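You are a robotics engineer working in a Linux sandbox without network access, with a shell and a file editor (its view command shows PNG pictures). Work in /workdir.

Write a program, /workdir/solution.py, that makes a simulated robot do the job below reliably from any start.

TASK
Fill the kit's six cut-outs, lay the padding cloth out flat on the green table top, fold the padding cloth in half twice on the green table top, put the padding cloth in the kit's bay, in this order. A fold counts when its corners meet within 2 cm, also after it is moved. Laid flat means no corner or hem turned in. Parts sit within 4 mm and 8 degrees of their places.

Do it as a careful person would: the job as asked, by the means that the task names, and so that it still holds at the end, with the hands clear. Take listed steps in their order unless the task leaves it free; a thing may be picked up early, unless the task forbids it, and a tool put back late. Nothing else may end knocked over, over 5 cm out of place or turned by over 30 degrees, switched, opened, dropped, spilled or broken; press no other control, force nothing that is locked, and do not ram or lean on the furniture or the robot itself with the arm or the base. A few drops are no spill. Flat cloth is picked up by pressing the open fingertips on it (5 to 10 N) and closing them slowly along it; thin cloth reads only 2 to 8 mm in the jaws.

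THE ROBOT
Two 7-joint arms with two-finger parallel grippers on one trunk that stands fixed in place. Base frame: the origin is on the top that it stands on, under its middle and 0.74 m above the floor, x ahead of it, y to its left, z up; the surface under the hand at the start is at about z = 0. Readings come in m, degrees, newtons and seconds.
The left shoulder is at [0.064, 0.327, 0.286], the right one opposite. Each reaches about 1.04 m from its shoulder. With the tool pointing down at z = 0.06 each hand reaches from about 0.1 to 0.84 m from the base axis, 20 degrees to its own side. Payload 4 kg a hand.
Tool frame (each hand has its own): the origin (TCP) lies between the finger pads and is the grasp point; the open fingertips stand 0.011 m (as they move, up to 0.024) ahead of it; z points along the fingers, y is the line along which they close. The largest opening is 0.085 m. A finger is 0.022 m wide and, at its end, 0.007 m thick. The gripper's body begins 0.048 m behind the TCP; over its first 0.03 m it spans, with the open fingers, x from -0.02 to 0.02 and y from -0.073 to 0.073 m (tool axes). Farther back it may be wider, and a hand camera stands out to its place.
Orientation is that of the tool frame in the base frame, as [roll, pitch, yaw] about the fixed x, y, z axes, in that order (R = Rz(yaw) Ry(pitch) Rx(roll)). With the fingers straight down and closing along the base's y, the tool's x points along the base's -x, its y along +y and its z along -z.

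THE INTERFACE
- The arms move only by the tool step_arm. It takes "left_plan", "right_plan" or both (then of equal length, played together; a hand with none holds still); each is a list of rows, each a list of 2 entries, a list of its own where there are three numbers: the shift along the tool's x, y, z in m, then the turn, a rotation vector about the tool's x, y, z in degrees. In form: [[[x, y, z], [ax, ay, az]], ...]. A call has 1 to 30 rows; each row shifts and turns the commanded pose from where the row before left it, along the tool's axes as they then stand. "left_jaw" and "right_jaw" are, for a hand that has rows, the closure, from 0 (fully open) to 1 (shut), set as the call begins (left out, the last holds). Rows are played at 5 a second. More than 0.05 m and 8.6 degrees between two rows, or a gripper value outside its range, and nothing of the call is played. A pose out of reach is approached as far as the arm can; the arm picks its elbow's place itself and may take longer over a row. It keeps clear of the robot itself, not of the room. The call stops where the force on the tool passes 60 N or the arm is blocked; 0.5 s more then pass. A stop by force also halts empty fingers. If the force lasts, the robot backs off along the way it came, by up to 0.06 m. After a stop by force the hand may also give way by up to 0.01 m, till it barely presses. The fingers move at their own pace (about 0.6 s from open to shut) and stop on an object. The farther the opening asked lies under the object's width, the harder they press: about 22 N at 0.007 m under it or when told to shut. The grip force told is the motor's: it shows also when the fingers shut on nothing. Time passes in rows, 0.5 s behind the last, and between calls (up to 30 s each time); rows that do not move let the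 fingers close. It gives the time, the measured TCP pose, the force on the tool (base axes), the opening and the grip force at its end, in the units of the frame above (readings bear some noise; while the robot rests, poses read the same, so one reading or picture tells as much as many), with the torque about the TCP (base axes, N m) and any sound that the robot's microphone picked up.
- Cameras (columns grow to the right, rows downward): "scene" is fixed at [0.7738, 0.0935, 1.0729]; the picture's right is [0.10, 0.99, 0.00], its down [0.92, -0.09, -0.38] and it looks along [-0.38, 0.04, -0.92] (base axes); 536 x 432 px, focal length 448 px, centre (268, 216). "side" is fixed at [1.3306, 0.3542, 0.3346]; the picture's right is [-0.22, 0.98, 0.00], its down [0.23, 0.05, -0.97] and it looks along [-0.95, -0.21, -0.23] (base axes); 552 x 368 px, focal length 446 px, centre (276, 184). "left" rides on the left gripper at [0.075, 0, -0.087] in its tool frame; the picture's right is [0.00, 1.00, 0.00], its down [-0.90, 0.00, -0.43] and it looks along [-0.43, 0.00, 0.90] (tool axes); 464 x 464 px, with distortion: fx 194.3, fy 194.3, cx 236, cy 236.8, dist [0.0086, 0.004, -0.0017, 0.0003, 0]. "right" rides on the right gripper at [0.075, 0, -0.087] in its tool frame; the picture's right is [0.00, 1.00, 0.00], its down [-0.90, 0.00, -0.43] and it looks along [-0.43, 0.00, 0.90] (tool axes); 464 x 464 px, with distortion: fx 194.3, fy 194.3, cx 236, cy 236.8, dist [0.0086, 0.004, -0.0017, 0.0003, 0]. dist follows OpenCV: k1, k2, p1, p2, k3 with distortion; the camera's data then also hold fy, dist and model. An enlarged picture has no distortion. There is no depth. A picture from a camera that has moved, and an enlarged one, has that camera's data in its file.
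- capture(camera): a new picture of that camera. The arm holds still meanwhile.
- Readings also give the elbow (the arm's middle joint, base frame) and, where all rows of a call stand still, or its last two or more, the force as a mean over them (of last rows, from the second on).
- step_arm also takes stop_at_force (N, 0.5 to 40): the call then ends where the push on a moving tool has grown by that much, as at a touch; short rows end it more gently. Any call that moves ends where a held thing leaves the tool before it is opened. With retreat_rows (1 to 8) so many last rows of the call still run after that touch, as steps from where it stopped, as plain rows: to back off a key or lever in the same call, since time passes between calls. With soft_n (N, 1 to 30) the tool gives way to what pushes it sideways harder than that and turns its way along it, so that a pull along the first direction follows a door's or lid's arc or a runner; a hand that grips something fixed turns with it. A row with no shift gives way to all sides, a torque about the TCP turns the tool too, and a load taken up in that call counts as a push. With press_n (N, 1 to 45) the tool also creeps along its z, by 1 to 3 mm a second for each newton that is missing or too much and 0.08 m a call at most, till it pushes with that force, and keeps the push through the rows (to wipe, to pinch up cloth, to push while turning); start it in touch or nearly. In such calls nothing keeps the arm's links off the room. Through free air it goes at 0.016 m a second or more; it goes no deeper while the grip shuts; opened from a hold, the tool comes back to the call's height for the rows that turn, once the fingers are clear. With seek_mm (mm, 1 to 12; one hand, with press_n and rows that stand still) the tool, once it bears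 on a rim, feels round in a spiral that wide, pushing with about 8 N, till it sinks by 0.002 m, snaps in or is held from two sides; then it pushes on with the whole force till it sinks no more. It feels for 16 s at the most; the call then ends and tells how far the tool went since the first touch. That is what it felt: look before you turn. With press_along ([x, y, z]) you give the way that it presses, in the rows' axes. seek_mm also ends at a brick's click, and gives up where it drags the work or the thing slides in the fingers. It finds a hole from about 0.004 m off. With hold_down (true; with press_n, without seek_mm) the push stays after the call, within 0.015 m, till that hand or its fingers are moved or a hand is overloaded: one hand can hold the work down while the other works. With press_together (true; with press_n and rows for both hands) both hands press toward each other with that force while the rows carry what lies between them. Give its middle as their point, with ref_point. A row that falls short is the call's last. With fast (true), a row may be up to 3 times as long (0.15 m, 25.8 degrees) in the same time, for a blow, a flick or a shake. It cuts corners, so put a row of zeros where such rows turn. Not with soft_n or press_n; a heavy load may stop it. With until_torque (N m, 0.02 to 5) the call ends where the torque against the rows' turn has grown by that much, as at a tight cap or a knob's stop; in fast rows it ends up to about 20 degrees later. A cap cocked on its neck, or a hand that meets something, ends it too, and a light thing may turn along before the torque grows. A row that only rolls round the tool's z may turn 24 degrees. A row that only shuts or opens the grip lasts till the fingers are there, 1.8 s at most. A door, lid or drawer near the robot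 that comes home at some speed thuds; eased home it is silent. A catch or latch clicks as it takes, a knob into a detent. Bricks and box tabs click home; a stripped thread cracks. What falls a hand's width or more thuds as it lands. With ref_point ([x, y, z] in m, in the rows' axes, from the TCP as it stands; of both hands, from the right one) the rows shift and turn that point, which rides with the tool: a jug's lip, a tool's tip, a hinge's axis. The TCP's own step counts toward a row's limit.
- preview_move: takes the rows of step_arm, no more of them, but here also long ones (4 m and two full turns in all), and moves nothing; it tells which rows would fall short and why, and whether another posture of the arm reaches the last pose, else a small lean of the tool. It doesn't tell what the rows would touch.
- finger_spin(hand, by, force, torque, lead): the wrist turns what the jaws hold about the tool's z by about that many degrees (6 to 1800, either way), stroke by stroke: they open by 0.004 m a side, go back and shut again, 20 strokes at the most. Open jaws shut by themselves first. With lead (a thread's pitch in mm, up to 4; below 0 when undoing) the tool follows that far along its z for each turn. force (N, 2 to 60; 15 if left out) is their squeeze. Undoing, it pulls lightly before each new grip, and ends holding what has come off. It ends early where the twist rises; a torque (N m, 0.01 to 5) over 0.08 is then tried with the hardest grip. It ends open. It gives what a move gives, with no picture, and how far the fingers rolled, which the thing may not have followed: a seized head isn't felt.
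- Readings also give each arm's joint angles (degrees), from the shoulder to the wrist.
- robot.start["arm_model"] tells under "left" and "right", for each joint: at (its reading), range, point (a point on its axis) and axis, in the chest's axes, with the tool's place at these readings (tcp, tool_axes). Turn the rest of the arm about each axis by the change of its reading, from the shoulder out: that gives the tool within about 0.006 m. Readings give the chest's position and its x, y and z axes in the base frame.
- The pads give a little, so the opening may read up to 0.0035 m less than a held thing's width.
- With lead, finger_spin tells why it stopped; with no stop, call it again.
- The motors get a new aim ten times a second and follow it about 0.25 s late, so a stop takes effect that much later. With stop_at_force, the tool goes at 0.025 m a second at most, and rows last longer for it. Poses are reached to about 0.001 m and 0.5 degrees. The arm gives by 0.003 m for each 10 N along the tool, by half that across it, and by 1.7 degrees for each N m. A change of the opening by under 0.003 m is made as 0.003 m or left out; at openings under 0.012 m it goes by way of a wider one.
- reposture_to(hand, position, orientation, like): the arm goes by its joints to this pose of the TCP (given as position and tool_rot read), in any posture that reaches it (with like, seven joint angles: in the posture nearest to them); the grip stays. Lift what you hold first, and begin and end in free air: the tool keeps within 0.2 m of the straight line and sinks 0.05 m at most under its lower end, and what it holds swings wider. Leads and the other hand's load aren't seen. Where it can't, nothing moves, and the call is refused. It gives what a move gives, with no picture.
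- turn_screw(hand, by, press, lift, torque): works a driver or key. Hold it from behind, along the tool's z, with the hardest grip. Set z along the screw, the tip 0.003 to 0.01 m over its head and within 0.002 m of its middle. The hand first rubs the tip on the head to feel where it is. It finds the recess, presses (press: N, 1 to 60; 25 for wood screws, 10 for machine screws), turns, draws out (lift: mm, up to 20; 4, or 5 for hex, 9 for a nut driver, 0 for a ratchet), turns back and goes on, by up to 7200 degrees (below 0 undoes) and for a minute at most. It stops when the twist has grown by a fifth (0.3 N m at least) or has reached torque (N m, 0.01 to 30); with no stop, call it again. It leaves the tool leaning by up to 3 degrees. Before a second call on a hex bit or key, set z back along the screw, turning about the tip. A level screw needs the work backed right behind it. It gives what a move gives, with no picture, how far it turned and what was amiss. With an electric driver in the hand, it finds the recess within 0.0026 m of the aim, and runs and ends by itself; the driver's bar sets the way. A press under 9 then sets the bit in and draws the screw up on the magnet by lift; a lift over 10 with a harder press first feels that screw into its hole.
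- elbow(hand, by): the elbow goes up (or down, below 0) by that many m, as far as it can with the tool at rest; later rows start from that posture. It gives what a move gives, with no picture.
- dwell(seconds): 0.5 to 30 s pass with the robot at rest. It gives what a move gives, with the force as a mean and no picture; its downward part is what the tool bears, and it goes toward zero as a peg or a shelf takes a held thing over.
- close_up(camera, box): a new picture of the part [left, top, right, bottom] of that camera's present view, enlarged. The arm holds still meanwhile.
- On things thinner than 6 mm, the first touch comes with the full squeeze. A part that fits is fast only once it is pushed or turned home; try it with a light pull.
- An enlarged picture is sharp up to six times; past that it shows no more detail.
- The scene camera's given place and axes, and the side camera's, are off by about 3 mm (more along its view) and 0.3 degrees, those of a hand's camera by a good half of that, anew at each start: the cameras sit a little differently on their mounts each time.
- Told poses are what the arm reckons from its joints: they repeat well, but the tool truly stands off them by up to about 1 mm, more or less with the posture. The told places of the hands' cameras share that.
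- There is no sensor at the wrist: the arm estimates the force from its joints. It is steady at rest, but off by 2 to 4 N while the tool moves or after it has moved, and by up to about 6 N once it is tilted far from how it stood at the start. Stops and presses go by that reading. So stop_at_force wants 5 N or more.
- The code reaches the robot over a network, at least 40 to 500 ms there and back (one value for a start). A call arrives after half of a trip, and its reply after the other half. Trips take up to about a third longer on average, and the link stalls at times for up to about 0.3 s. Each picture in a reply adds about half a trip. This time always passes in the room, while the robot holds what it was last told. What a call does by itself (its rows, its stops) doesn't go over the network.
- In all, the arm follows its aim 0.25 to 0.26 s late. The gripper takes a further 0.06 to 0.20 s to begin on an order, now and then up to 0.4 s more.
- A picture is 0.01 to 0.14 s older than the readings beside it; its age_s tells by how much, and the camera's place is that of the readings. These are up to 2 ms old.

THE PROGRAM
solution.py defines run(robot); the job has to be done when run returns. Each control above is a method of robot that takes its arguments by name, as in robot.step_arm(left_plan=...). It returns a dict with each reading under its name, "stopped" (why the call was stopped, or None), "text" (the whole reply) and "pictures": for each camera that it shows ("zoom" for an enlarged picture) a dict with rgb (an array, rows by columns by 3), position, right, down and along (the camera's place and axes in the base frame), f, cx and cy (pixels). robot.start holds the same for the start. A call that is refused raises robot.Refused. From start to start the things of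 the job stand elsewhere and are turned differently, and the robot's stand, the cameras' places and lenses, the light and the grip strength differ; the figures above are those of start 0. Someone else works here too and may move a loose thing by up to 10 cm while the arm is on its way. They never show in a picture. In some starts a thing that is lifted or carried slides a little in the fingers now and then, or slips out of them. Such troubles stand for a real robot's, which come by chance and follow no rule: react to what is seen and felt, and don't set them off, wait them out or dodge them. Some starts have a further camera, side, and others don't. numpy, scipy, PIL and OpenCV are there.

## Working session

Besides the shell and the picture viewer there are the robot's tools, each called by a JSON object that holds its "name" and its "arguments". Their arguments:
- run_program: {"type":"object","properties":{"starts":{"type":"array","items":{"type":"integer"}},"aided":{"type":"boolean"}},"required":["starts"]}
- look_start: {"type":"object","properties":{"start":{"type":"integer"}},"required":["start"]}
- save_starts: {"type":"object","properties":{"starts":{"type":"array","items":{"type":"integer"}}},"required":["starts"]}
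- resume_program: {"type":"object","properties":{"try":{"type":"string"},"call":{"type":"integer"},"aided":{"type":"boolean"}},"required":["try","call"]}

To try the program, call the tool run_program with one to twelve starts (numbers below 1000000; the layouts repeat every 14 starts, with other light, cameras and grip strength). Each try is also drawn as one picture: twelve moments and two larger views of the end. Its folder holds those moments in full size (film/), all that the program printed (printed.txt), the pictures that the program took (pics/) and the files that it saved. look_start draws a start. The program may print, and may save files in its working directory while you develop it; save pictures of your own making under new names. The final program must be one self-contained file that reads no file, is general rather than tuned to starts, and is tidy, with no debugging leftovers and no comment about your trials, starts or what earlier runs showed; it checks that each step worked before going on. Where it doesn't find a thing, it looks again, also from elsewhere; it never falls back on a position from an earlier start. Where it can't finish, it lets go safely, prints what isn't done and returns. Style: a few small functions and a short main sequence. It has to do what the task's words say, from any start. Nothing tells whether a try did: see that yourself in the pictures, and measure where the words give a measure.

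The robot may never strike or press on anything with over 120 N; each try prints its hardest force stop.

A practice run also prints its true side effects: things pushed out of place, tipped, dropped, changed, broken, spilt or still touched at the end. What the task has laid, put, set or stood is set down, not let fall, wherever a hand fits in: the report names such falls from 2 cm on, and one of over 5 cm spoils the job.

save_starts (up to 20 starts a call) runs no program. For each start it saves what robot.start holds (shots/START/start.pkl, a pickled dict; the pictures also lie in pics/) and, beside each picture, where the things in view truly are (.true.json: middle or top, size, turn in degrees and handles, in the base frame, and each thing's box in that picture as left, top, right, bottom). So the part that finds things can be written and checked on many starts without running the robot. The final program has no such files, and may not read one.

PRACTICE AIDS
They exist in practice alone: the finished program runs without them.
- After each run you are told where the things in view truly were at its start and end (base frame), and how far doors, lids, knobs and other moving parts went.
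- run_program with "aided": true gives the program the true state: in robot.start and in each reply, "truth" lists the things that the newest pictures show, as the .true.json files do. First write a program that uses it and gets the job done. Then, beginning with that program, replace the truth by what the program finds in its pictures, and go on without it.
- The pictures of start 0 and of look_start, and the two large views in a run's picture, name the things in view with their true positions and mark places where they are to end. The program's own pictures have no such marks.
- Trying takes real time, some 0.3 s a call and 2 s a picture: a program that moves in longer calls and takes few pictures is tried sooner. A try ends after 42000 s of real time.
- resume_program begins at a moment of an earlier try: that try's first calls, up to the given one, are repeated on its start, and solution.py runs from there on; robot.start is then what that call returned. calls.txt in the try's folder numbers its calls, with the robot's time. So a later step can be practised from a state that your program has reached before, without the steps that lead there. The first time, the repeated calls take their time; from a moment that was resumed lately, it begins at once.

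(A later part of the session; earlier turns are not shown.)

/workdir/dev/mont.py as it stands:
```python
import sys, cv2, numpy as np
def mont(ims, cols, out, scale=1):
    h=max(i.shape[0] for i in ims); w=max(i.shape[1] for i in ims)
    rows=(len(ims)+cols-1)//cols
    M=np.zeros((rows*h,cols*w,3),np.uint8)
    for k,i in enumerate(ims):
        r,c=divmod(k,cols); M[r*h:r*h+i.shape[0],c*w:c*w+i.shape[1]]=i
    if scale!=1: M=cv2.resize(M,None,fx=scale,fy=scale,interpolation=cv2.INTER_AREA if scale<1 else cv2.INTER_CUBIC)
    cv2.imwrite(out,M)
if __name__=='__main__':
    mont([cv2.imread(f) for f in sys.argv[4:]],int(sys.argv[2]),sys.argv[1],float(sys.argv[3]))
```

{"name": "run_program", "arguments": {"starts": [0], "aided": true}}

```text
start 0: the program ran to its end; ended at 21 s after 16 calls; force stops 0; side effects: none; picture: runs/002_start0/film.png
truly, at the start (base frame, m): lashing coil middle [0.396, -0.081, 0.013], turned -134.0 degrees; small cam buckle middle [0.424, 0.202, 0.01], turned -72.0 degrees; edge guard middle [0.487, 0.149, 0.018], turned -156.0 degrees; lashing coil middle [0.497, -0.009, 0.013], turned 40.0 degrees; small cam buckle middle [0.368, 0.095, 0.01], turned 47.0 degrees; edge guard middle [0.283, 0.094, 0.018], turned -145.0 degrees; padding cloth middle [0.198, -0.143, 0.019], its own corners [[0.172, -0.244, 0.007], [0.242, -0.173, 0.002], [0.282, -0.114, 0.001], [0.143, -0.093, 0.002]], 21% lying open; green table top top [0.276, 0.163, 0.0], turned 45.0 degrees; kit's bay top [0.54, 0.365, 0.004], turned 45.0 degrees; leaflet middle [0.362, 0.521, 0.133], turned 42.0 degrees; kit tray middle [0.594, 0.311, 0.012], turned 45.0 degrees
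truly, at the end (base frame, m): lashing coil middle [0.396, -0.081, 0.013], turned -134.0 degrees; small cam buckle middle [0.424, 0.202, 0.01], turned -72.0 degrees; edge guard middle [0.487, 0.149, 0.018], turned -156.0 degrees; lashing coil middle [0.497, -0.009, 0.013], turned 40.0 degrees; small cam buckle middle [0.368, 0.095, 0.01], turned 47.0 degrees; edge guard middle [0.283, 0.094, 0.018], turned -145.0 degrees; padding cloth middle [0.198, -0.143, 0.019], its own corners [[0.172, -0.244, 0.007], [0.242, -0.173, 0.002], [0.282, -0.114, 0.001], [0.143, -0.093, 0.002]], 21% lying open; green table top top [0.276, 0.163, 0.0], turned 45.0 degrees; kit's bay top [0.54, 0.365, 0.004], turned 45.0 degrees; kit tray middle [0.594, 0.311, 0.012], turned 45.0 degrees; leaflet middle [0.362, 0.521, 0.133], turned 42.0 degrees
.0, 0.0], [0.0, 1.0, 0.0], [0.0, 0.0, 1.0]] [] ['stopped', 'text', 'time', 'left_position', 'left_tool_rot', 'left_wrist_force', 'left_torque', 'left_finger_gap', 'left_grasp_force', 'left_joint angles', 'left_elbow', 'right_position', 'right_tool_rot', 'right_wrist_force', 'right_torque', 'right_finger_gap', 'right_grasp_force', 'right_joint angles', 'right_elbow', "right joints allow a turn about the tool's z of", 'chest position', 'chest axes', 'truth', 'pictures']
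{'stopped': None, 'text': 'right hand would fall short: row 2 (row 2: joint 4 at its end (1 is at the shoulder); short by 0.517 m and 0.0 degrees; no clear posture reaches the last pose from here)', 'right hand would fall short': 'row 2 (row 2: joint 4 at its end (1 is at the shoulder); short by 0.517 m and 0.0 degrees; no clear posture reaches the last pose from here)', 'truth': [{'name': 'lashing coil', 'centre': [0.396, -0.081, 0.013], 'size': [0.055, 0.055, 0.025], 'yaw': -134.0, 'tilt': 0, 'foot_top_z': [0.0, 0.025]}, {'name': 'small cam buckle', 'centre': [0.424, 0.202, 0.01], 'size': [0.034, 0.048, 0.02], 'yaw': -72.0, 'tilt': 0, 'foot_top_z': [0.0, 0.02]}, {'name': 'edge guard', 'centre': [0.487, 0.149, 0.018], 'size': [0.04, 0.04, 0.035], 'yaw': -156.0, 'tilt': 0, 'foot_top_z': [0.0, 0.035]}, {'name': 'lashing coil', 'centre': [0.497, -0.009, 0.013], 'size': [0.055, 0.055, 0.025], 'yaw': 40.0, 'tilt': 0, 'foot_top_z': [0.0, 0.025]}, {'name': 'small cam buckle', 'centre': [0.368, 0.095, 0.01], 'size': [0.034, 0.048, 0.02], 'yaw': 47.0, 'tilt': 0, 'foot_top_z': [0.0, 0.02]}, {'name': 'edge guard', 'centre': [0.283, 0.094, 0.018], 'size': [0.04, 0.04, 0.035], 'yaw': -145.0, 'tilt': 0, 'foot_top_z': [0.0, 0.035]}, {'name': 'padding cloth', 'centre': [0.198, -0.143, 0.019], 'corners': [[0.233, -0.048, 0.013], [0.114, -0.092, 0.001], [0.172, -0.244, 0.007], [0.282, -0.114, 0.001]], 'top_z': 0.056, 'own_corners': [[0.172, -0.244, 0.007], [0.242, -0.173, 0.002], [0.282, -0.114, 0.001], [0.143, -0.093, 0.002]], 'lies_open': 0.21}, {'name': 'green table top', 'top': [0.276, 0.163, 0.0], 'size': [1.26, 0.66], 'yaw': 45.0}, {'name': "kit's bay", 'top': [0.54, 0.365, 0.004], 'size': [0.216, 0.206], 'yaw': 45.0}, {'name': 'kit tray', 'centre': [0.594, 0.311, 0.012], 'size': [0.23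, 0.37, 0.024], 'yaw': 45.0, 'tilt': 0, 'foot_top_z': [0.0, 0.024]}, {'name': 'leaflet', 'centre': [0.362, 0.521, 0.133], 'size': [0.42, 0.193, 0.265], 'yaw': 42.0, 'tilt': 0, 'foot_top_z': [0.0, 0.265]}], 'pictures': {}}
```

```bash
cd /workdir; ls runs runs/002_start0 runs/002_start0/*/; cut -c1-600 runs/002_start0/printed.txt | head -70; cat runs/002_start0/calls.txt | cut -c1-200
```

```text
runs:
002_start0

runs/002_start0:
calls.txt
film
film.png
pics
printed.txt
solution.py

runs/002_start0/film/:
00_0s.png
01_0s.png
02_6s.png
03_6s.png
04_6s.png
05_11s.png
06_11s.png
07_19s.png
08_19s.png
09_19s.png
10_21s.png
11_21s.png

runs/002_start0/pics/:
000_left.json
000_left.png
000_right.json
000_right.png
000_scene.json
000_scene.png
000_side.json
000_side.png
004_zoom.json
004_zoom.png
005_zoom.json
005_zoom.png
006_zoom.json
006_zoom.png
008_left.json
008_left.png
010_zoom.json
010_zoom.png
012_left.json
012_left.png
013_zoom.json
013_zoom.png
014_zoom.json
014_zoom.png
017_right.json
017_right.png
018_zoom.json
018_zoom.png
/workdir/runs/002_start0 ['.link', 'solution.py', 'printed.txt', 'pics'] True 3.13.15 (main, Aug  5 2026, 12:25:43) [GCC 15.3.0] 2
['Refused', 'start']
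[{'name': 'lashing coil', 'centre': [0.396, -0.081, 0.013], 'size': [0.055, 0.055, 0.025], 'yaw': -134.0, 'tilt': 0, 'foot_top_z': [0.0, 0.025]}, {'name': 'small cam buckle', 'centre': [0.424, 0.202, 0.01], 'size': [0.034, 0.048, 0.02], 'yaw': -72.0, 'tilt': 0, 'foot_top_z': [0.0, 0.02]}, {'name': 'edge guard', 'centre': [0.487, 0.149, 0.018], 'size': [0.04, 0.04, 0.035], 'yaw': -156.0, 'tilt': 0, 'foot_top_z': [0.0, 0.035]}, {'name': 'lashing coil', 'centre': [0.497, -0.009, 0.013], 'size': [0.055, 0.055, 0.025], 'yaw': 40.0, 'tilt': 0, 'foot_top_z': [0.0, 0.025]}, {'name': 'small cam buckle'
1.4892668724060059 time: 2.5
left_position: [0.4294, 0.3326, 0.3426]
left_tool_rot: [-179.9, 0.0, -180.0]
left_wrist_force: [-0.3, 0.3, 0.1]
left_torque: [-0.03, -0.08, -0.03]
left_finger_gap: 0.0852
left_grasp_force: 0.0
left_joint angles: [123.5, -44.6, 71.9, 92.6, 42.7, 100.6, 131.5]
left_elbow: [0.2289, 0.567, 0.5901]
right_position: [0.4504, -0.4003, 0.3009]
right_tool_rot: [179.9, 0.1, -180.0]
right_wrist_force: [0.8, 0.1, -1.0]
right_torque: [0.0, 0.03, 0.09]
right_finger_gap: 0.0852
right_grasp_force: 0.0
right_joint angles: [-46.6, 19.1, -49.2, 91.7, 14.7, 75.9, 175.4]
right_elbow: [0.146, -0.4321, 0.685]
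right joints allow a turn about the tool's z of: [360.0, -50.0]
chest position: [0.0001, 0.0, 0.2859]
chest axes: [[1.0, 0.0, 0.0], [0.0, 1.0, 0.0], [0.0, 0.0, 1.0]] [] ['stopped', 'text', 'time', 'left_position', 'left_tool_rot', 'left_wrist_force', 'left_torque', 'left_finger_gap', 'left_grasp_force', 'left_joint angles', 'left_elbow', 'right_position', 'right_tool_rot', 'right_wrist_force', 'right_torque', 'right_finger_gap', 'right_grasp_force', 'right_joint angles', 'right_elbow', "right joints allow a turn about the tool's z of", 'chest position', 'chest axes', 'truth', 'pictures']
1.6650090217590332 time: 5.6
left_position: [0.5502, 0.1012, 0.3507]
left_tool_rot: [180.0, 0.0, -180.0]
left_wrist_force: [-0.4, -0.1, 0.6]
left_torque: [-0.04, -0.2, 0.11]
left_finger_gap: 0.0852
left_grasp_force: 0.1
left_joint angles: [175.1, -49.7, 96.9, 55.2, 52.3, 107.1, 126.4]
left_elbow: [0.3769, 0.3451, 0.5629]
right_position: [0.4505, -0.3999, 0.3005]
right_tool_rot: [-180.0, 0.0, -180.0]
right_wrist_force: [0.9, -0.1, -0.8]
right_torque: [-0.03, 0.03, 0.11]
right_finger_gap: 0.0852
right_grasp_force: 0.1
right_joint angles: [-46.2, 19.1, -48.9, 91.7, 14.8, 75.9, 175.2]
right_elbow: [0.1469, -0.431, 0.685]
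left joints allow a turn about the tool's z of: [50.0, -300.0]
chest position: [0.0001, 0.0, 0.2859]
chest axes: [[1.0, 0.0, 0.0], [0.0, 1.0, 0.0], [0.0, 0.0, 1.0]] [] ['stopped', 'text', 'time', 'left_position', 'left_tool_rot', 'left_wrist_force', 'left_torque', 'left_finger_gap', 'left_grasp_force', 'left_joint angles', 'left_elbow', 'right_position', 'right_tool_rot', 'right_wrist_force', 'right_torque', 'right_finger_gap', 'right_grasp_force', 'right_joint angles', 'right_elbow', "left joints allow a turn about the tool's z of", 'chest position', 'chest axes', 'truth', 'pictures']
0.6595871448516846 2.16 times; it has an f, cx and cy of its own {'position': array([0.7738, 0.0935, 1.0729]), 'right': array([0.1006, 0.9949, 0.    ]), 'down': array([ 0.9191, -0.0929, -0.383 ]), 'along': array([-0.381 ,  0.0385, -0.9238]), 'f': 967.2, 'cx': -42.9, 'cy': 250.6, 'age_s': 0.037}
1.7932391166687012 time: 10.4
left_position: [0.66, 0.2487, 0.1497]
left_tool_rot: [179.9, -0.2, -135.0]
left_wrist_force: [-0.3, 0.1, 0.9]
left_torque: [0.03, -0.15, 0.07]
left_finger_gap: 0.0852
left_grasp_force: 0.0
left_joint angles: [159.9, -63.6, 109.6, 64.2, 57.7, 85.6, 96.9]
left_elbow: [0.4159, 0.4461, 0.478]
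right_position: [0.4504, -0.4, 0.3005]
right_tool_rot: [-180.0, 0.0, -180.0]
right_wrist_force: [1.0, -0.1, -0.7]
right_torque: [-0.03, 0.05, 0.1]
right_finger_gap: 0.0852
right_grasp_force: 0.1
right_joint angles: [-46.3, 19.1, -48.9, 91.7, 14.8, 75.9, 175.3]
right_elbow: [0.1469, -0.431, 0.685]
left joints allow a turn about the tool's z of: [80.0, -290.0]
chest position: [0.0001, 0.0, 0.2859]
chest axes: [[1.0, 0.0, 0.0], [0.0, 1.0, 0.0], [0.0, 0.0, 1.0]] [] ['stopped', 'text', 'time', 'left_position', 'left_tool_rot', 'left_wrist_force', 'left_torque', 'left_finger_gap', 'left_grasp_force', 'left_joint angles', 'left_elbow', 'right_position', 'right_tool_rot', 'right_wrist_force', 'right_torque', 'right_finger_gap', 'right_grasp_force', 'right_joint angles', 'right_elbow', "left joints allow a turn about the tool's z of", 'chest position', 'chest axes', 'truth', 'pictures']
1.3425869941711426 time: 13.8
left_position: [0.4697, 0.1496, 0.1197]
left_tool_rot: [179.9, 0.4, -179.9]
left_wrist_force: [-0.9, 0.6, -0.1]
left_torque: [-0.08, -0.18, 0.0]
left_finger_gap: 0.0852
1 2.5 s step_arm
2 5.6 s step_arm
3 6.0 s close_up
4 6.6 s close_up
5 7.2 s close_up
6 10.4 s step_arm
7 10.8 s capture
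8 11.4 s close_up
9 13.8 s step_arm
10 14.2 s capture
11 14.8 s close_up
12 15.4 s close_up
13 18.8 s step_arm
14 19.2 s capture
15 19.8 s close_up
16 20.4 s preview_move
```

```bash
cd /workdir; cd runs/002_start0/pics; python3 ../../../dev/mont.py /workdir/dev/m1.png 3 1 004_zoom.png 005_zoom.png 006_zoom.png 008_left.png 010_zoom.png 012_left.png 013_zoom.png 014_zoom.png 018_zoom.png; cat 010_zoom.json 014_zoom.json 008_left.json; file *zoom.png
```

```text
{"position": [0.6075, 0.1961, 0.2366], "right": [-0.7061, 0.7081, 0.0014], "down": [0.6406, 0.638, 0.4273], "along": [0.3017, 0.3025, -0.9042], "f": 430.7, "cx": 234.2, "cy": 301.0, "age_s": 0.054}{"position": [0.3951, 0.1503, 0.2057], "right": [-0.0021, 1.0, -0.0012], "down": [0.9001, 0.0025, 0.4356], "along": [0.4356, -0.0002, -0.9002], "f": 198.0, "cx": 235.9, "cy": 235.2, "age_s": 0.042}{"position": [0.6075, 0.1961, 0.2366], "right": [-0.7061, 0.7082, 0.0014], "down": [0.6406, 0.6379, 0.4275], "along": [0.3018, 0.3026, -0.9041], "f": 194.3, "cx": 236.0, "cy": 236.8, "fy": 194.3, "dist": [0.0086, 0.004, -0.0017, 0.0003, 0], "model": "radial", "age_s": 0.031}bash: file: command not found
```

View /workdir/dev/m1.png

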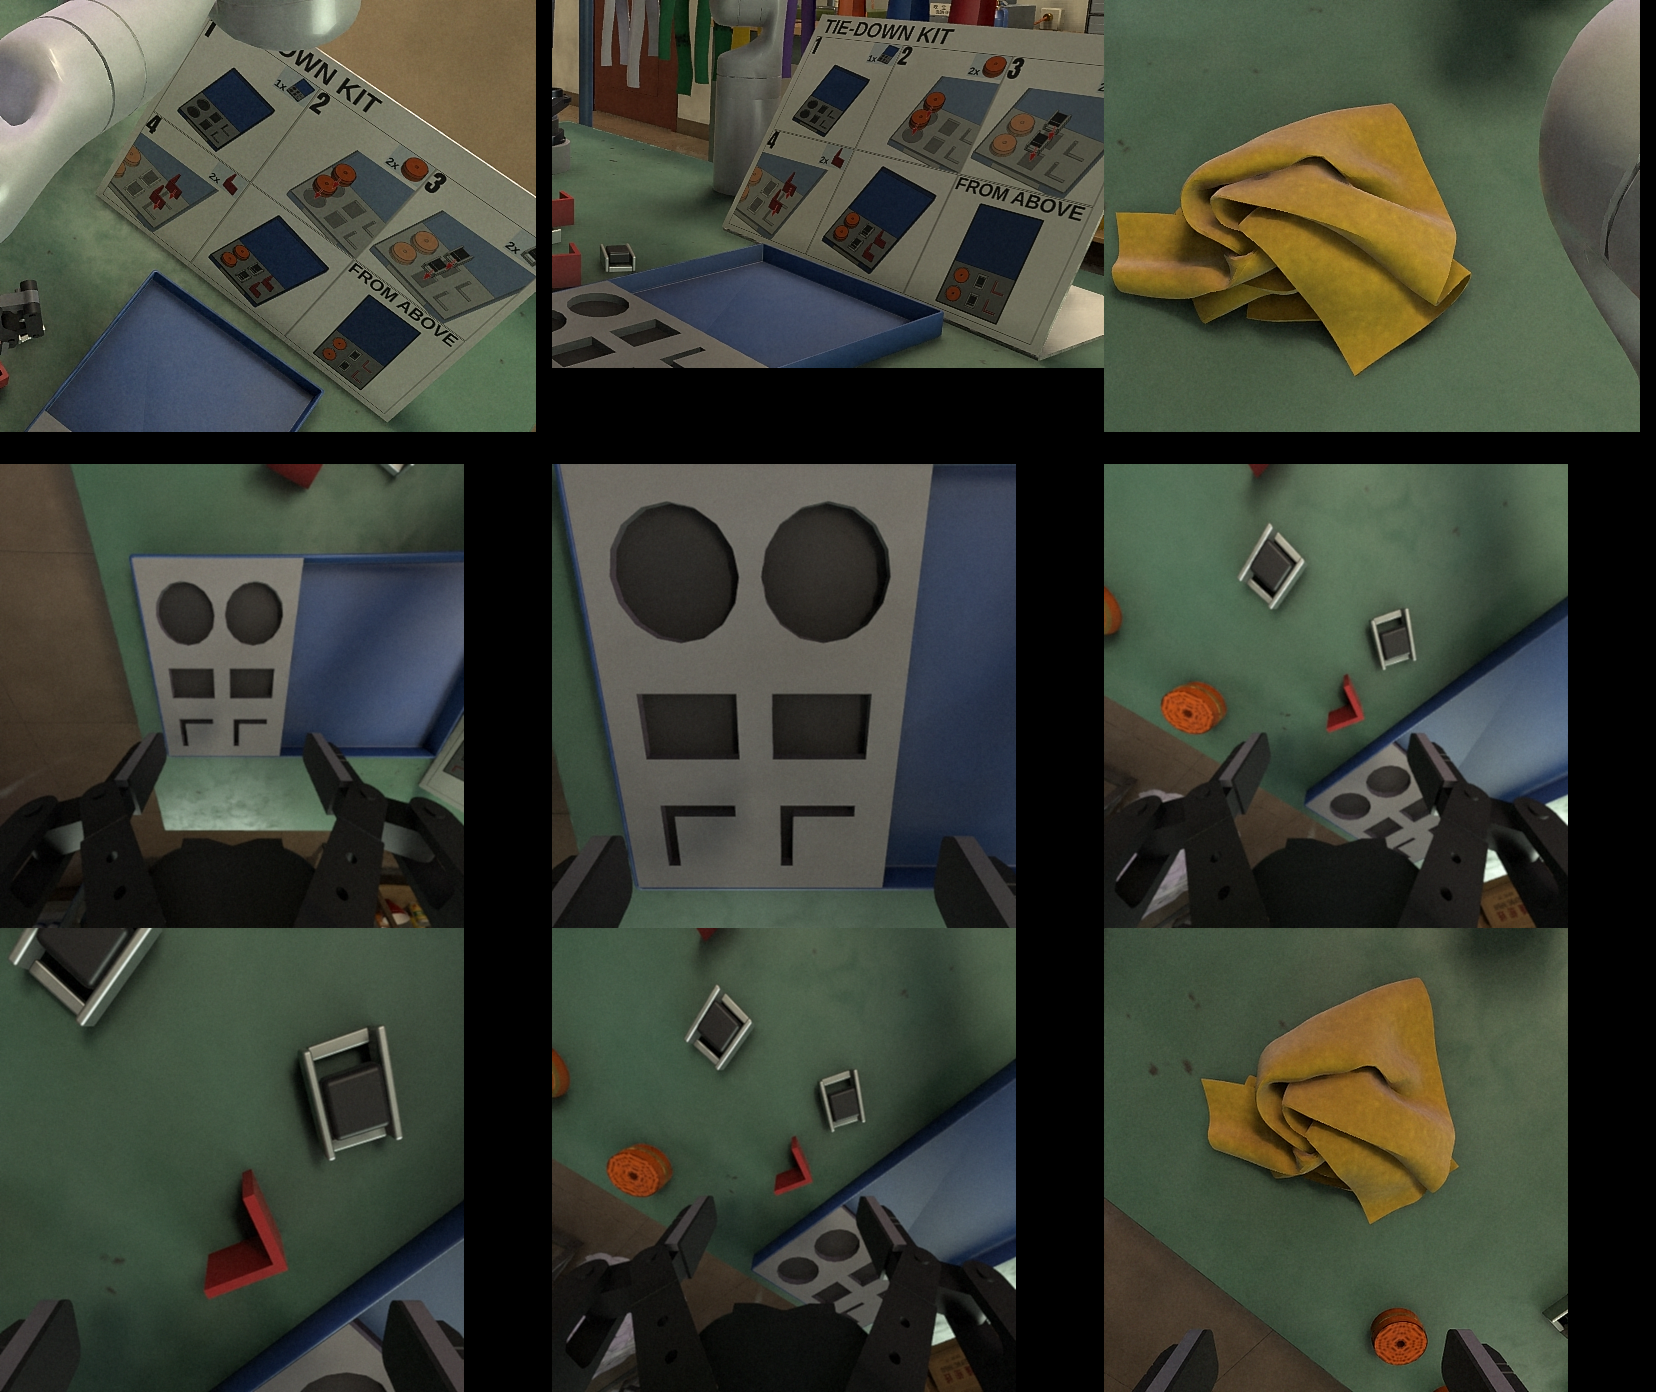

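```bash
cd /workdir; cat > solution.py <<'E'
import numpy as np, os, sys, time
from scipy.spatial.transform import Rotation as Rot
def pose(r,h): return np.array(r[h+'_position']), Rot.from_euler('xyz',r[h+'_tool_rot'],degrees=True)
def down(yaw): return Rot.from_euler('xyz',[180,0,180+yaw],degrees=True)
def rows(p0,R0,p1,R1,step=0.04,ang=8):
    rv=(R0.inv()*R1).as_rotvec(); n=int(max(np.linalg.norm(p1-p0)/step,np.degrees(np.linalg.norm(rv))/ang))+1
    out=[];R=R0
    for i in range(n):
        out.append([list(R.inv().apply((p1-p0)/n)),list(np.degrees(rv/n))]); R=R*Rot.from_rotvec(rv/n)
    return out
def zoom(robot,pic,name,P,rad):
    d=np.array(P)-pic['position']; z=d@pic['along']; u=pic['cx']+pic['f']*(d@pic['right'])/z; v=pic['cy']+pic['f']*(d@pic['down'])/z
    s=pic['f']*rad/z
    print(robot.close_up(camera=name,box=[u-s,v-s,u+s,v+s])['text'])
def run(robot):
    r=robot.start
    def go(h,p,yaw):
        nonlocal r
        r=robot.step_arm(**{h+'_plan':rows(*pose(r,h),np.array(p),down(yaw))})
    go('right',[0.45,-0.4,0.3],0)
    go('left',[0.55,0.1,0.35],0)
    robot.close_up(camera='side',box=[450,195,540,285])
    robot.close_up(camera='side',box=[470,130,552,200])
    robot.close_up(camera='side',box=[405,180,480,260])
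    go('left',[0.48,0.2,0.08],0)
    pic=robot.capture(camera='left')['pictures']['left']
    zoom(robot,pic,'left',[0.424, 0.202, 0.01],0.04)
    zoom(robot,pic,'left',[0.487, 0.149, 0.018],0.04)
    zoom(robot,pic,'left',[0.368, 0.095, 0.01],0.04)
    pic=robot.start['pictures']['scene']
    zoom(robot,pic,'scene',[0.368, 0.095, 0.01],0.1)
    pic=robot.start['pictures']['side']
    zoom(robot,pic,'side',[0.368, 0.095, 0.01],0.1)
    zoom(robot,pic,'side',[0.424, 0.202, 0.01],0.06)
E
```

```text
(no output)
```

{"name": "run_program", "arguments": {"starts": [0], "aided": true}}

```text
start 0: the program ran to its end; ended at 15 s after 13 calls; force stops 0; side effects: none; picture: runs/003_start0/film.png
truly, at the start (base frame, m): lashing coil middle [0.396, -0.081, 0.013], turned -134.0 degrees; small cam buckle middle [0.424, 0.202, 0.01], turned -72.0 degrees; edge guard middle [0.487, 0.149, 0.018], turned -156.0 degrees; lashing coil middle [0.497, -0.009, 0.013], turned 40.0 degrees; small cam buckle middle [0.368, 0.095, 0.01], turned 47.0 degrees; edge guard middle [0.283, 0.094, 0.018], turned -145.0 degrees; padding cloth middle [0.198, -0.143, 0.019], its own corners [[0.172, -0.244, 0.007], [0.242, -0.173, 0.002], [0.282, -0.114, 0.001], [0.143, -0.093, 0.002]], 21% lying open; green table top top [0.276, 0.163, 0.0], turned 45.0 degrees; kit's bay top [0.54, 0.365, 0.004], turned 45.0 degrees; leaflet middle [0.362, 0.521, 0.133], turned 42.0 degrees; kit tray middle [0.594, 0.311, 0.012], turned 45.0 degrees
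truly, at the end (base frame, m): lashing coil middle [0.396, -0.081, 0.013], turned -134.0 degrees; small cam buckle middle [0.424, 0.202, 0.01], turned -72.0 degrees; edge guard middle [0.487, 0.149, 0.018], turned -156.0 degrees; lashing coil middle [0.497, -0.009, 0.013], turned 40.0 degrees; small cam buckle middle [0.368, 0.095, 0.01], turned 47.0 degrees; edge guard middle [0.283, 0.094, 0.018], turned -145.0 degrees; padding cloth middle [0.198, -0.143, 0.019], its own corners [[0.172, -0.244, 0.007], [0.242, -0.173, 0.002], [0.282, -0.114, 0.001], [0.143, -0.093, 0.002]], 21% lying open; green table top top [0.276, 0.163, 0.0], turned 45.0 degrees; kit's bay top [0.54, 0.365, 0.004], turned 45.0 degrees; kit tray middle [0.594, 0.311, 0.012], turned 45.0 degrees; leaflet middle [0.362, 0.521, 0.133], turned 42.0 degrees
4.49 times; it has an f, cx and cy of its own
5.07 times; it has an f, cx and cy of its own
3.85 times; it has an f, cx and cy of its own
5.48 times; it has an f, cx and cy of its own
4.31 times; it has an f, cx and cy of its own
6.65 times; it has an f, cx and cy of its own
```

View /workdir/runs/002_start0/film.png

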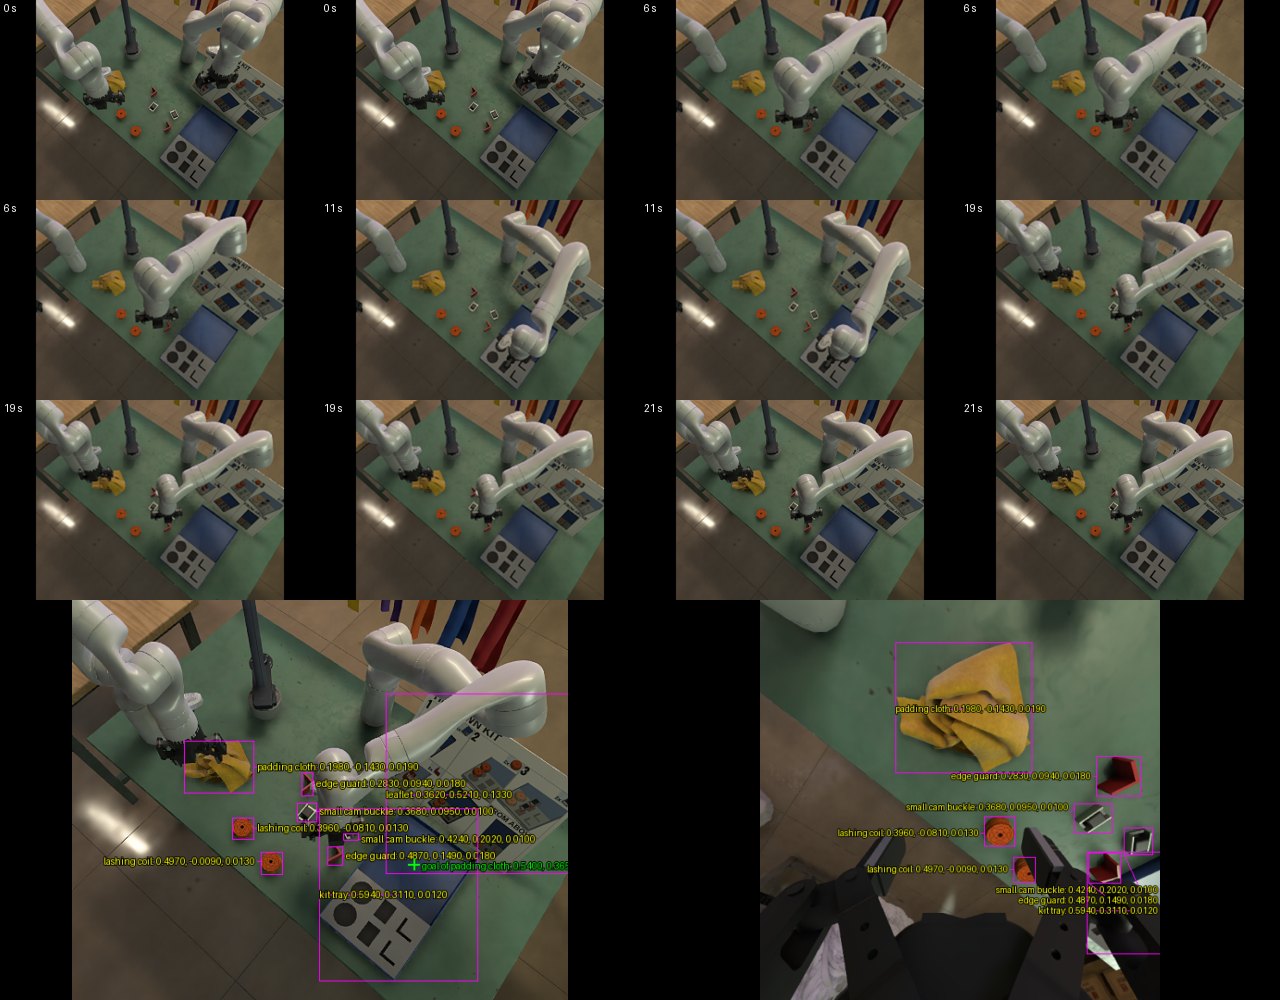

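```bash
cd /workdir; cd runs/003_start0/pics; python3 ../../../dev/mont.py /workdir/dev/m1.png 3 1 *zoom.png
```

```text
(no output)
```

View /workdir/dev/m1.png

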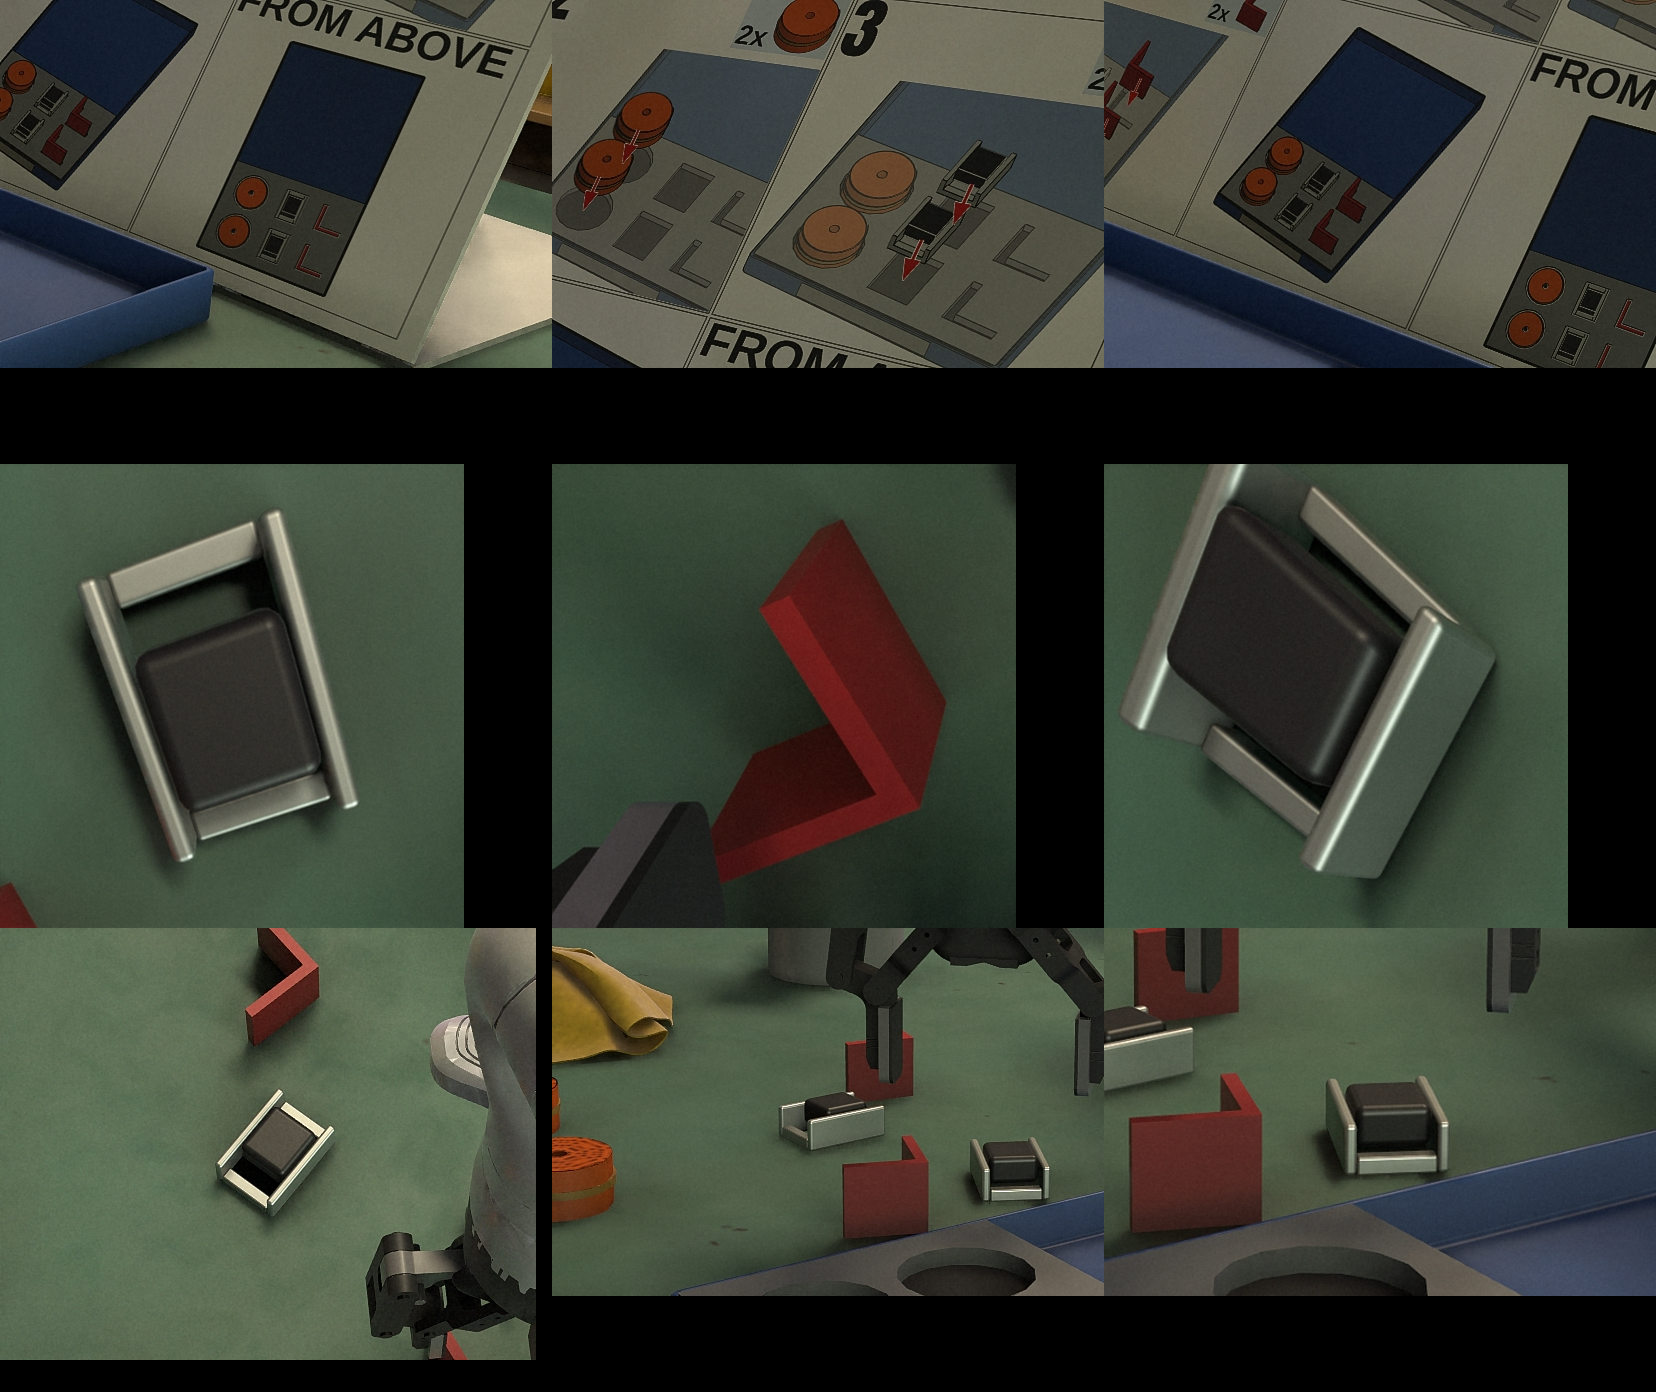

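```bash
cd /workdir; cat > dev/lib.py <<'E'
import numpy as np, cv2, time, pickle, json, glob, os
from scipy.spatial.transform import Rotation as Rot, Slerp
A=np.array
def down(yaw,pitch=0,roll=0):
    return Rot.from_euler('xyz',[180,0,180+yaw],degrees=True)*Rot.from_euler('yx',[pitch,roll],degrees=True)
def unit(deg): return A([np.cos(np.radians(deg)),np.sin(np.radians(deg))])
def project(pic,P):
    d=np.asarray(P,float)-pic['position']
    z=d@pic['along']; x=d@pic['right']/z; y=d@pic['down']/z
    if 'dist' in pic:
        k1,k2,p1,p2,k3=pic['dist']; r=x*x+y*y; s=1+r*(k1+r*(k2+r*k3))
        x,y=x*s+2*p1*x*y+p2*(r+2*x*x), y*s+p1*(r+2*y*y)+2*p2*x*y
    return np.stack([pic['cx']+pic['f']*x,pic['cy']+pic.get('fy',pic['f'])*y],-1)
def ortho(pic,c,half,res,z=0,yaw=0):
    """image columns along unit(yaw), rows along -unit(yaw+90)"""
    hx,hy=(half,half) if np.isscalar(half) else half
    a,b=np.meshgrid(np.arange(-hx,hx,res)+res/2,-(np.arange(-hy,hy,res)+res/2))
    xy=A(c[:2])+a[...,None]*unit(yaw)+b[...,None]*unit(yaw+90)
    uv=project(pic,np.dstack([xy,np.full(a.shape,z)])).astype(np.float32)
    return cv2.remap(pic['rgb'],uv[...,0],uv[...,1],cv2.INTER_LINEAR)
def loadpic(f):
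    p=json.load(open(f[:-4]+'.json')); p={k:(A(v) if isinstance(v,list) else v) for k,v in p.items()}
    p['rgb']=cv2.imread(f)[...,::-1].copy(); return p
def save(f,rgb): cv2.imwrite(f,rgb[...,::-1] if rgb.ndim==3 else rgb)
class Bot:
    def __init__(s,robot):
        s.robot=robot; s.r=robot.start; s.cams=dict(robot.start.get('pictures',{}))
    def pos(s,h): return A(s.r[h+'_position'])
    def rot(s,h): return Rot.from_euler('xyz',s.r[h+'_tool_rot'],degrees=True)
    def yaw(s,h):
        x=s.rot(h).apply([0,1,0]); y=np.degrees(np.arctan2(-x[0],x[1]))
        c=120 if h=='left' else -130
        return (y-c+180)%360-180+c
    def call(s,name,**k):
        r=getattr(s.robot,name)(**k)
        if 'left_position' in r: s.r=r
        if 'truth' in r: s.truth=r['truth']
        if r['stopped']: print('   stopped:',r['stopped'])
        return r
    def go(s,step=0.04,ang=8,tail=0,n=None,kw={},**T):
        """T: hand -> list of (p,yaw[,pitch,roll]) waypoints"""
        T={h:(w if isinstance(w,list) else [w]) for h,w in T.items()}
        cur={h:(s.pos(h),s.rot(h),s.yaw(h)) for h in T}
        plans={h:[] for h in T}
        for i in range(len(next(iter(T.values())))):
            seg={}
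            m=1
            for h in T:
                p,R,y=cur[h]; w=T[h][i]; p1=A(w[0],float); y1=w[1] if len(w)>1 and w[1] is not None else y
                R1=down(y1,*w[2:]); t0=down(y).inv()*R; t1=down(y1).inv()*R1
                m=max(m,int(np.ceil(max(np.linalg.norm(p1-p)/step,(abs(y1-y)+np.degrees((t0.inv()*t1).magnitude()))/ang))))
                seg[h]=(p,p1,y,y1,t0,t1)
            if n: m=max(m,n)
            for h,(p,p1,y,y1,t0,t1) in seg.items():
                R=cur[h][1]; sl=Slerp([0,1],Rot.concatenate([t0,t1]))
                for k in range(1,m+1):
                    Rn=down(y+(y1-y)*k/m)*sl(k/m)
                    plans[h].append([R.inv().apply((p1-p)/m).tolist(),np.degrees((R.inv()*Rn).as_rotvec()).tolist()]); R=Rn
                cur[h]=(p1,R,y1)
        for h in T: plans[h]+=[[[0,0,0],[0,0,0]]]*tail
        N=len(plans[h])
        for a in range(0,N,30):
            r=s.call('step_arm',**{h+'_plan':plans[h][a:a+30] for h in T},**kw)
            if r['stopped']: break
        return r
    def jaw(s,n=4,kw={},**J):
        k={}
        for h,v in J.items(): k[h+'_plan']=[[[0,0,0],[0,0,0]]]*n; k[h+'_jaw']=v
        return s.call('step_arm',**k,**kw)
    def cap(s,cam):
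        p=s.call('capture',camera=cam)['pictures'][cam]; s.cams[cam]=p; return p
    def model(s,cam):
        if cam in('left','right'):
            R=s.rot(cam)
            return dict(position=s.pos(cam)+R.apply([0.075,0,-0.087]),right=R.apply([0,1,0]),down=R.apply([-0.9026,0,-0.4305]),along=R.apply([-0.4305,0,0.9026]),f=194.3,cx=236,cy=236.8)
        if cam not in s.cams: s.cap(cam)
        return s.cams[cam]
    def zoom(s,cam,P,rad):
        m=s.model(cam); u,v=project(m,P); k=m['f']*rad/((A(P)-m['position'])@m['along'])
        return s.call('close_up',camera=cam,box=[float(x) for x in(u-k,v-k,u+k,v+k)])['pictures']['zoom']
    def show(s,h,tag=''):
        r=s.r; print(tag,h,'t',r['time'],'p',r[h+'_position'],'rot',r[h+'_tool_rot'],'F',r[h+'_wrist_force'],'gap',r[h+'_finger_gap'],r[h+'_grasp_force'],'q',r[h+'_joint angles'])
    def things(s,name): return [t for t in s.truth if t['name']==name]
E
cat > solution.py <<'E'
import sys; sys.path.insert(0,'/workdir/dev')
from lib import *
def run(robot):
    b=Bot(robot)
    b.go(right=([0.4,-0.4,0.3],-30),left=([0.55,0.1,0.35],0))
    T=A([0.594,0.311])+unit(-45)*0.11
    for yaw in (0,45,135,225):
        b.go(left=([*(T+0.03*unit(yaw)),0.11],yaw),tail=2); b.show('left')
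        b.zoom('left',[*T,0.02],0.12)
    b.go(left=([0.424,0.202,0.11],-72+180),tail=2); b.zoom('left',[0.424,0.202,0.01],0.04)
    b.go(left=([*(A([0.424,0.202])+0.075*unit(108)),0.11],108),tail=2); b.zoom('left',[0.424,0.202,0.01],0.04)
    b.go(left=([*(A([0.424,0.202])+0.075*unit(18)),0.11],18),tail=2); b.zoom('left',[0.424,0.202,0.01],0.04)
    b.go(left=([*(A([0.487, 0.149])+0.075*unit(24)),0.11],24),tail=2); b.zoom('left',[0.487, 0.149,0.02],0.04)
    b.go(left=([*(A([0.497, -0.009])+0.075*unit(24)),0.11],24),tail=2); b.zoom('left',[0.497, -0.009,0.02],0.04)
    # touch table with shut and open fingers; foam top; hole floor
    for p,j in (([0.56,0.08],0),([0.56,0.08],0.5),([0.56,0.08],1)):
        b.go(left=([*p,0.04],45),kw=dict(left_jaw=j),tail=3); b.show('left','pre')
        b.go(left=([*p,0.0],45),step=0.002,kw=dict(stop_at_force=6)); b.show('left','touch')
        b.jaw(left=j,n=3); b.show('left','still')
        b.go(left=([*p,0.04],45),tail=3); b.show('left','up')
    b.go(left=([*p,0.1],45))
    for d in ((0,0),(0,0.034),(-0.07,0.034)):
        p=T+d[0]*unit(45)+d[1]*unit(135)
        b.go(left=([*p,0.1],135))
        b.go(left=([*p,0.06],135),tail=3); b.show('left','pre')
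        b.go(left=([*p,0.02],135),step=0.002,kw=dict(stop_at_force=6)); b.show('left','touch')
        b.jaw(left=j,n=3); b.show('left','still')
        b.go(left=([*p,0.1],135))
E
```

```text
(no output)
```

{"name": "run_program", "arguments": {"starts": [0], "aided": true}}

```text
start 0: the program ran to its end; ended at 95 s after 47 calls; force stops 0; side effects: none; picture: runs/004_start0/film.png
truly, at the start (base frame, m): lashing coil middle [0.396, -0.081, 0.013], turned -134.0 degrees; small cam buckle middle [0.424, 0.202, 0.01], turned -72.0 degrees; edge guard middle [0.487, 0.149, 0.018], turned -156.0 degrees; lashing coil middle [0.497, -0.009, 0.013], turned 40.0 degrees; small cam buckle middle [0.368, 0.095, 0.01], turned 47.0 degrees; edge guard middle [0.283, 0.094, 0.018], turned -145.0 degrees; padding cloth middle [0.198, -0.143, 0.019], its own corners [[0.172, -0.244, 0.007], [0.242, -0.173, 0.002], [0.282, -0.114, 0.001], [0.143, -0.093, 0.002]], 21% lying open; green table top top [0.276, 0.163, 0.0], turned 45.0 degrees; kit's bay top [0.54, 0.365, 0.004], turned 45.0 degrees; leaflet middle [0.362, 0.521, 0.133], turned 42.0 degrees; kit tray middle [0.594, 0.311, 0.012], turned 45.0 degrees
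truly, at the end (base frame, m): lashing coil middle [0.396, -0.081, 0.013], turned -134.0 degrees; small cam buckle middle [0.424, 0.202, 0.01], turned -72.0 degrees; edge guard middle [0.487, 0.149, 0.018], turned -156.0 degrees; lashing coil middle [0.497, -0.009, 0.013], turned 40.0 degrees; small cam buckle middle [0.368, 0.095, 0.01], turned 47.0 degrees; edge guard middle [0.283, 0.094, 0.018], turned -145.0 degrees; padding cloth middle [0.198, -0.143, 0.019], its own corners [[0.172, -0.244, 0.007], [0.242, -0.173, 0.002], [0.282, -0.114, 0.001], [0.143, -0.093, 0.002]], 21% lying open; green table top top [0.276, 0.163, 0.0], turned 45.0 degrees; kit's bay top [0.54, 0.365, 0.004], turned 45.0 degrees; kit tray middle [0.594, 0.311, 0.012], turned 45.0 degrees; leaflet middle [0.362, 0.521, 0.133], turned 42.0 degrees
, 84.5, 62.7]
   stopped: stopped in row 12 (left hand): the force on the tool changed by as much as was asked; the commanded pose now lies on the row's line, as far along as the tool got
touch left t 58.5 p [0.5605, 0.0803, 0.0235] rot [179.8, 0.1, -134.9] F [-0.9, 0.3, 1.0] gap 0.0 14.7 q [171.5, -80.0, 98.4, 82.9, 79.0, 83.2, 61.9]
still left t 60.0 p [0.5606, 0.0801, 0.0236] rot [179.9, 0.2, -134.9] F [-0.8, -0.2, 0.5] gap 0.0 15.2 q [171.5, -80.0, 98.4, 82.9, 79.0, 83.2, 61.9]
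up left t 61.7 p [0.5603, 0.0805, 0.04] rot [-179.9, -0.2, -134.9] F [-0.2, 1.2, 0.4] gap 0.0 15.3 q [171.1, -78.7, 97.3, 82.9, 77.6, 84.0, 62.3]
pre left t 69.6 p [0.6719, 0.2338, 0.0598] rot [-179.7, 0.0, -44.6] F [-0.2, -0.8, 0.9] gap 0.0 15.2 q [161.0, -74.2, 106.4, 66.1, 69.0, 82.1, 1.3]
   stopped: stopped in row 10 (left hand): the force on the tool changed by as much as was asked; the commanded pose now lies on the row's line, as far along as the tool got
touch left t 72.5 p [0.6724, 0.2334, 0.0473] rot [-179.8, 0.0, -44.6] F [-0.9, 0.0, 2.0] gap 0.0 15.2 q [161.0, -75.1, 106.9, 66.3, 69.6, 81.1, 1.0]
still left t 73.9 p [0.6723, 0.2334, 0.0473] rot [-179.7, 0.0, -45.1] F [-0.7, 0.4, 0.5] gap 0.0 15.2 q [161.0, -75.2, 106.8, 66.4, 69.7, 81.1, 1.5]
pre left t 78.2 p [0.6477, 0.2577, 0.0591] rot [179.9, -0.1, -44.7] F [-0.6, 0.9, 0.3] gap 0.0 15.5 q [155.9, -73.0, 105.7, 73.6, 68.8, 80.4, -0.6]
   stopped: stopped in row 13 (left hand): the force on the tool changed by as much as was asked; the commanded pose now lies on the row's line, as far along as the tool got
touch left t 81.6 p [0.6481, 0.2574, 0.0396] rot [-179.9, 0.2, -45.0] F [-0.6, 0.0, 0.7] gap 0.0 15.5 q [156.2, -74.5, 106.8, 74.1, 70.2, 78.9, -1.0]
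still left t 83.1 p [0.6481, 0.2575, 0.0396] rot [-179.9, 0.2, -45.0] F [-0.6, -0.1, 0.7] gap 0.0 15.3 q [156.2, -74.5, 106.8, 74.1, 70.2, 78.9, -1.0]
pre left t 88.4 p [0.5982, 0.2075, 0.0596] rot [179.9, -0.2, -45.0] F [0.0, 0.8, 0.1] gap 0.0 15.4 q [157.7, -70.6, 105.6, 83.9, 68.4, 77.3, -11.5]
   stopped: stopped in row 13 (left hand): the force on the tool changed by as much as was asked; the commanded pose now lies on the row's line, as far along as the tool got
touch left t 92.0 p [0.5987, 0.2076, 0.0394] rot [179.9, -0.2, -45.0] F [-1.4, 0.2, 1.1] gap 0.0 14.9 q [157.9, -72.2, 106.8, 84.4, 69.9, 75.6, -12.1]
still left t 93.5 p [0.5987, 0.2077, 0.0394] rot [179.9, -0.1, -45.0] F [-1.4, 0.2, 0.8] gap 0.0 11.8 q [157.9, -72.2, 106.8, 84.4, 69.9, 75.7, -12.1]
```

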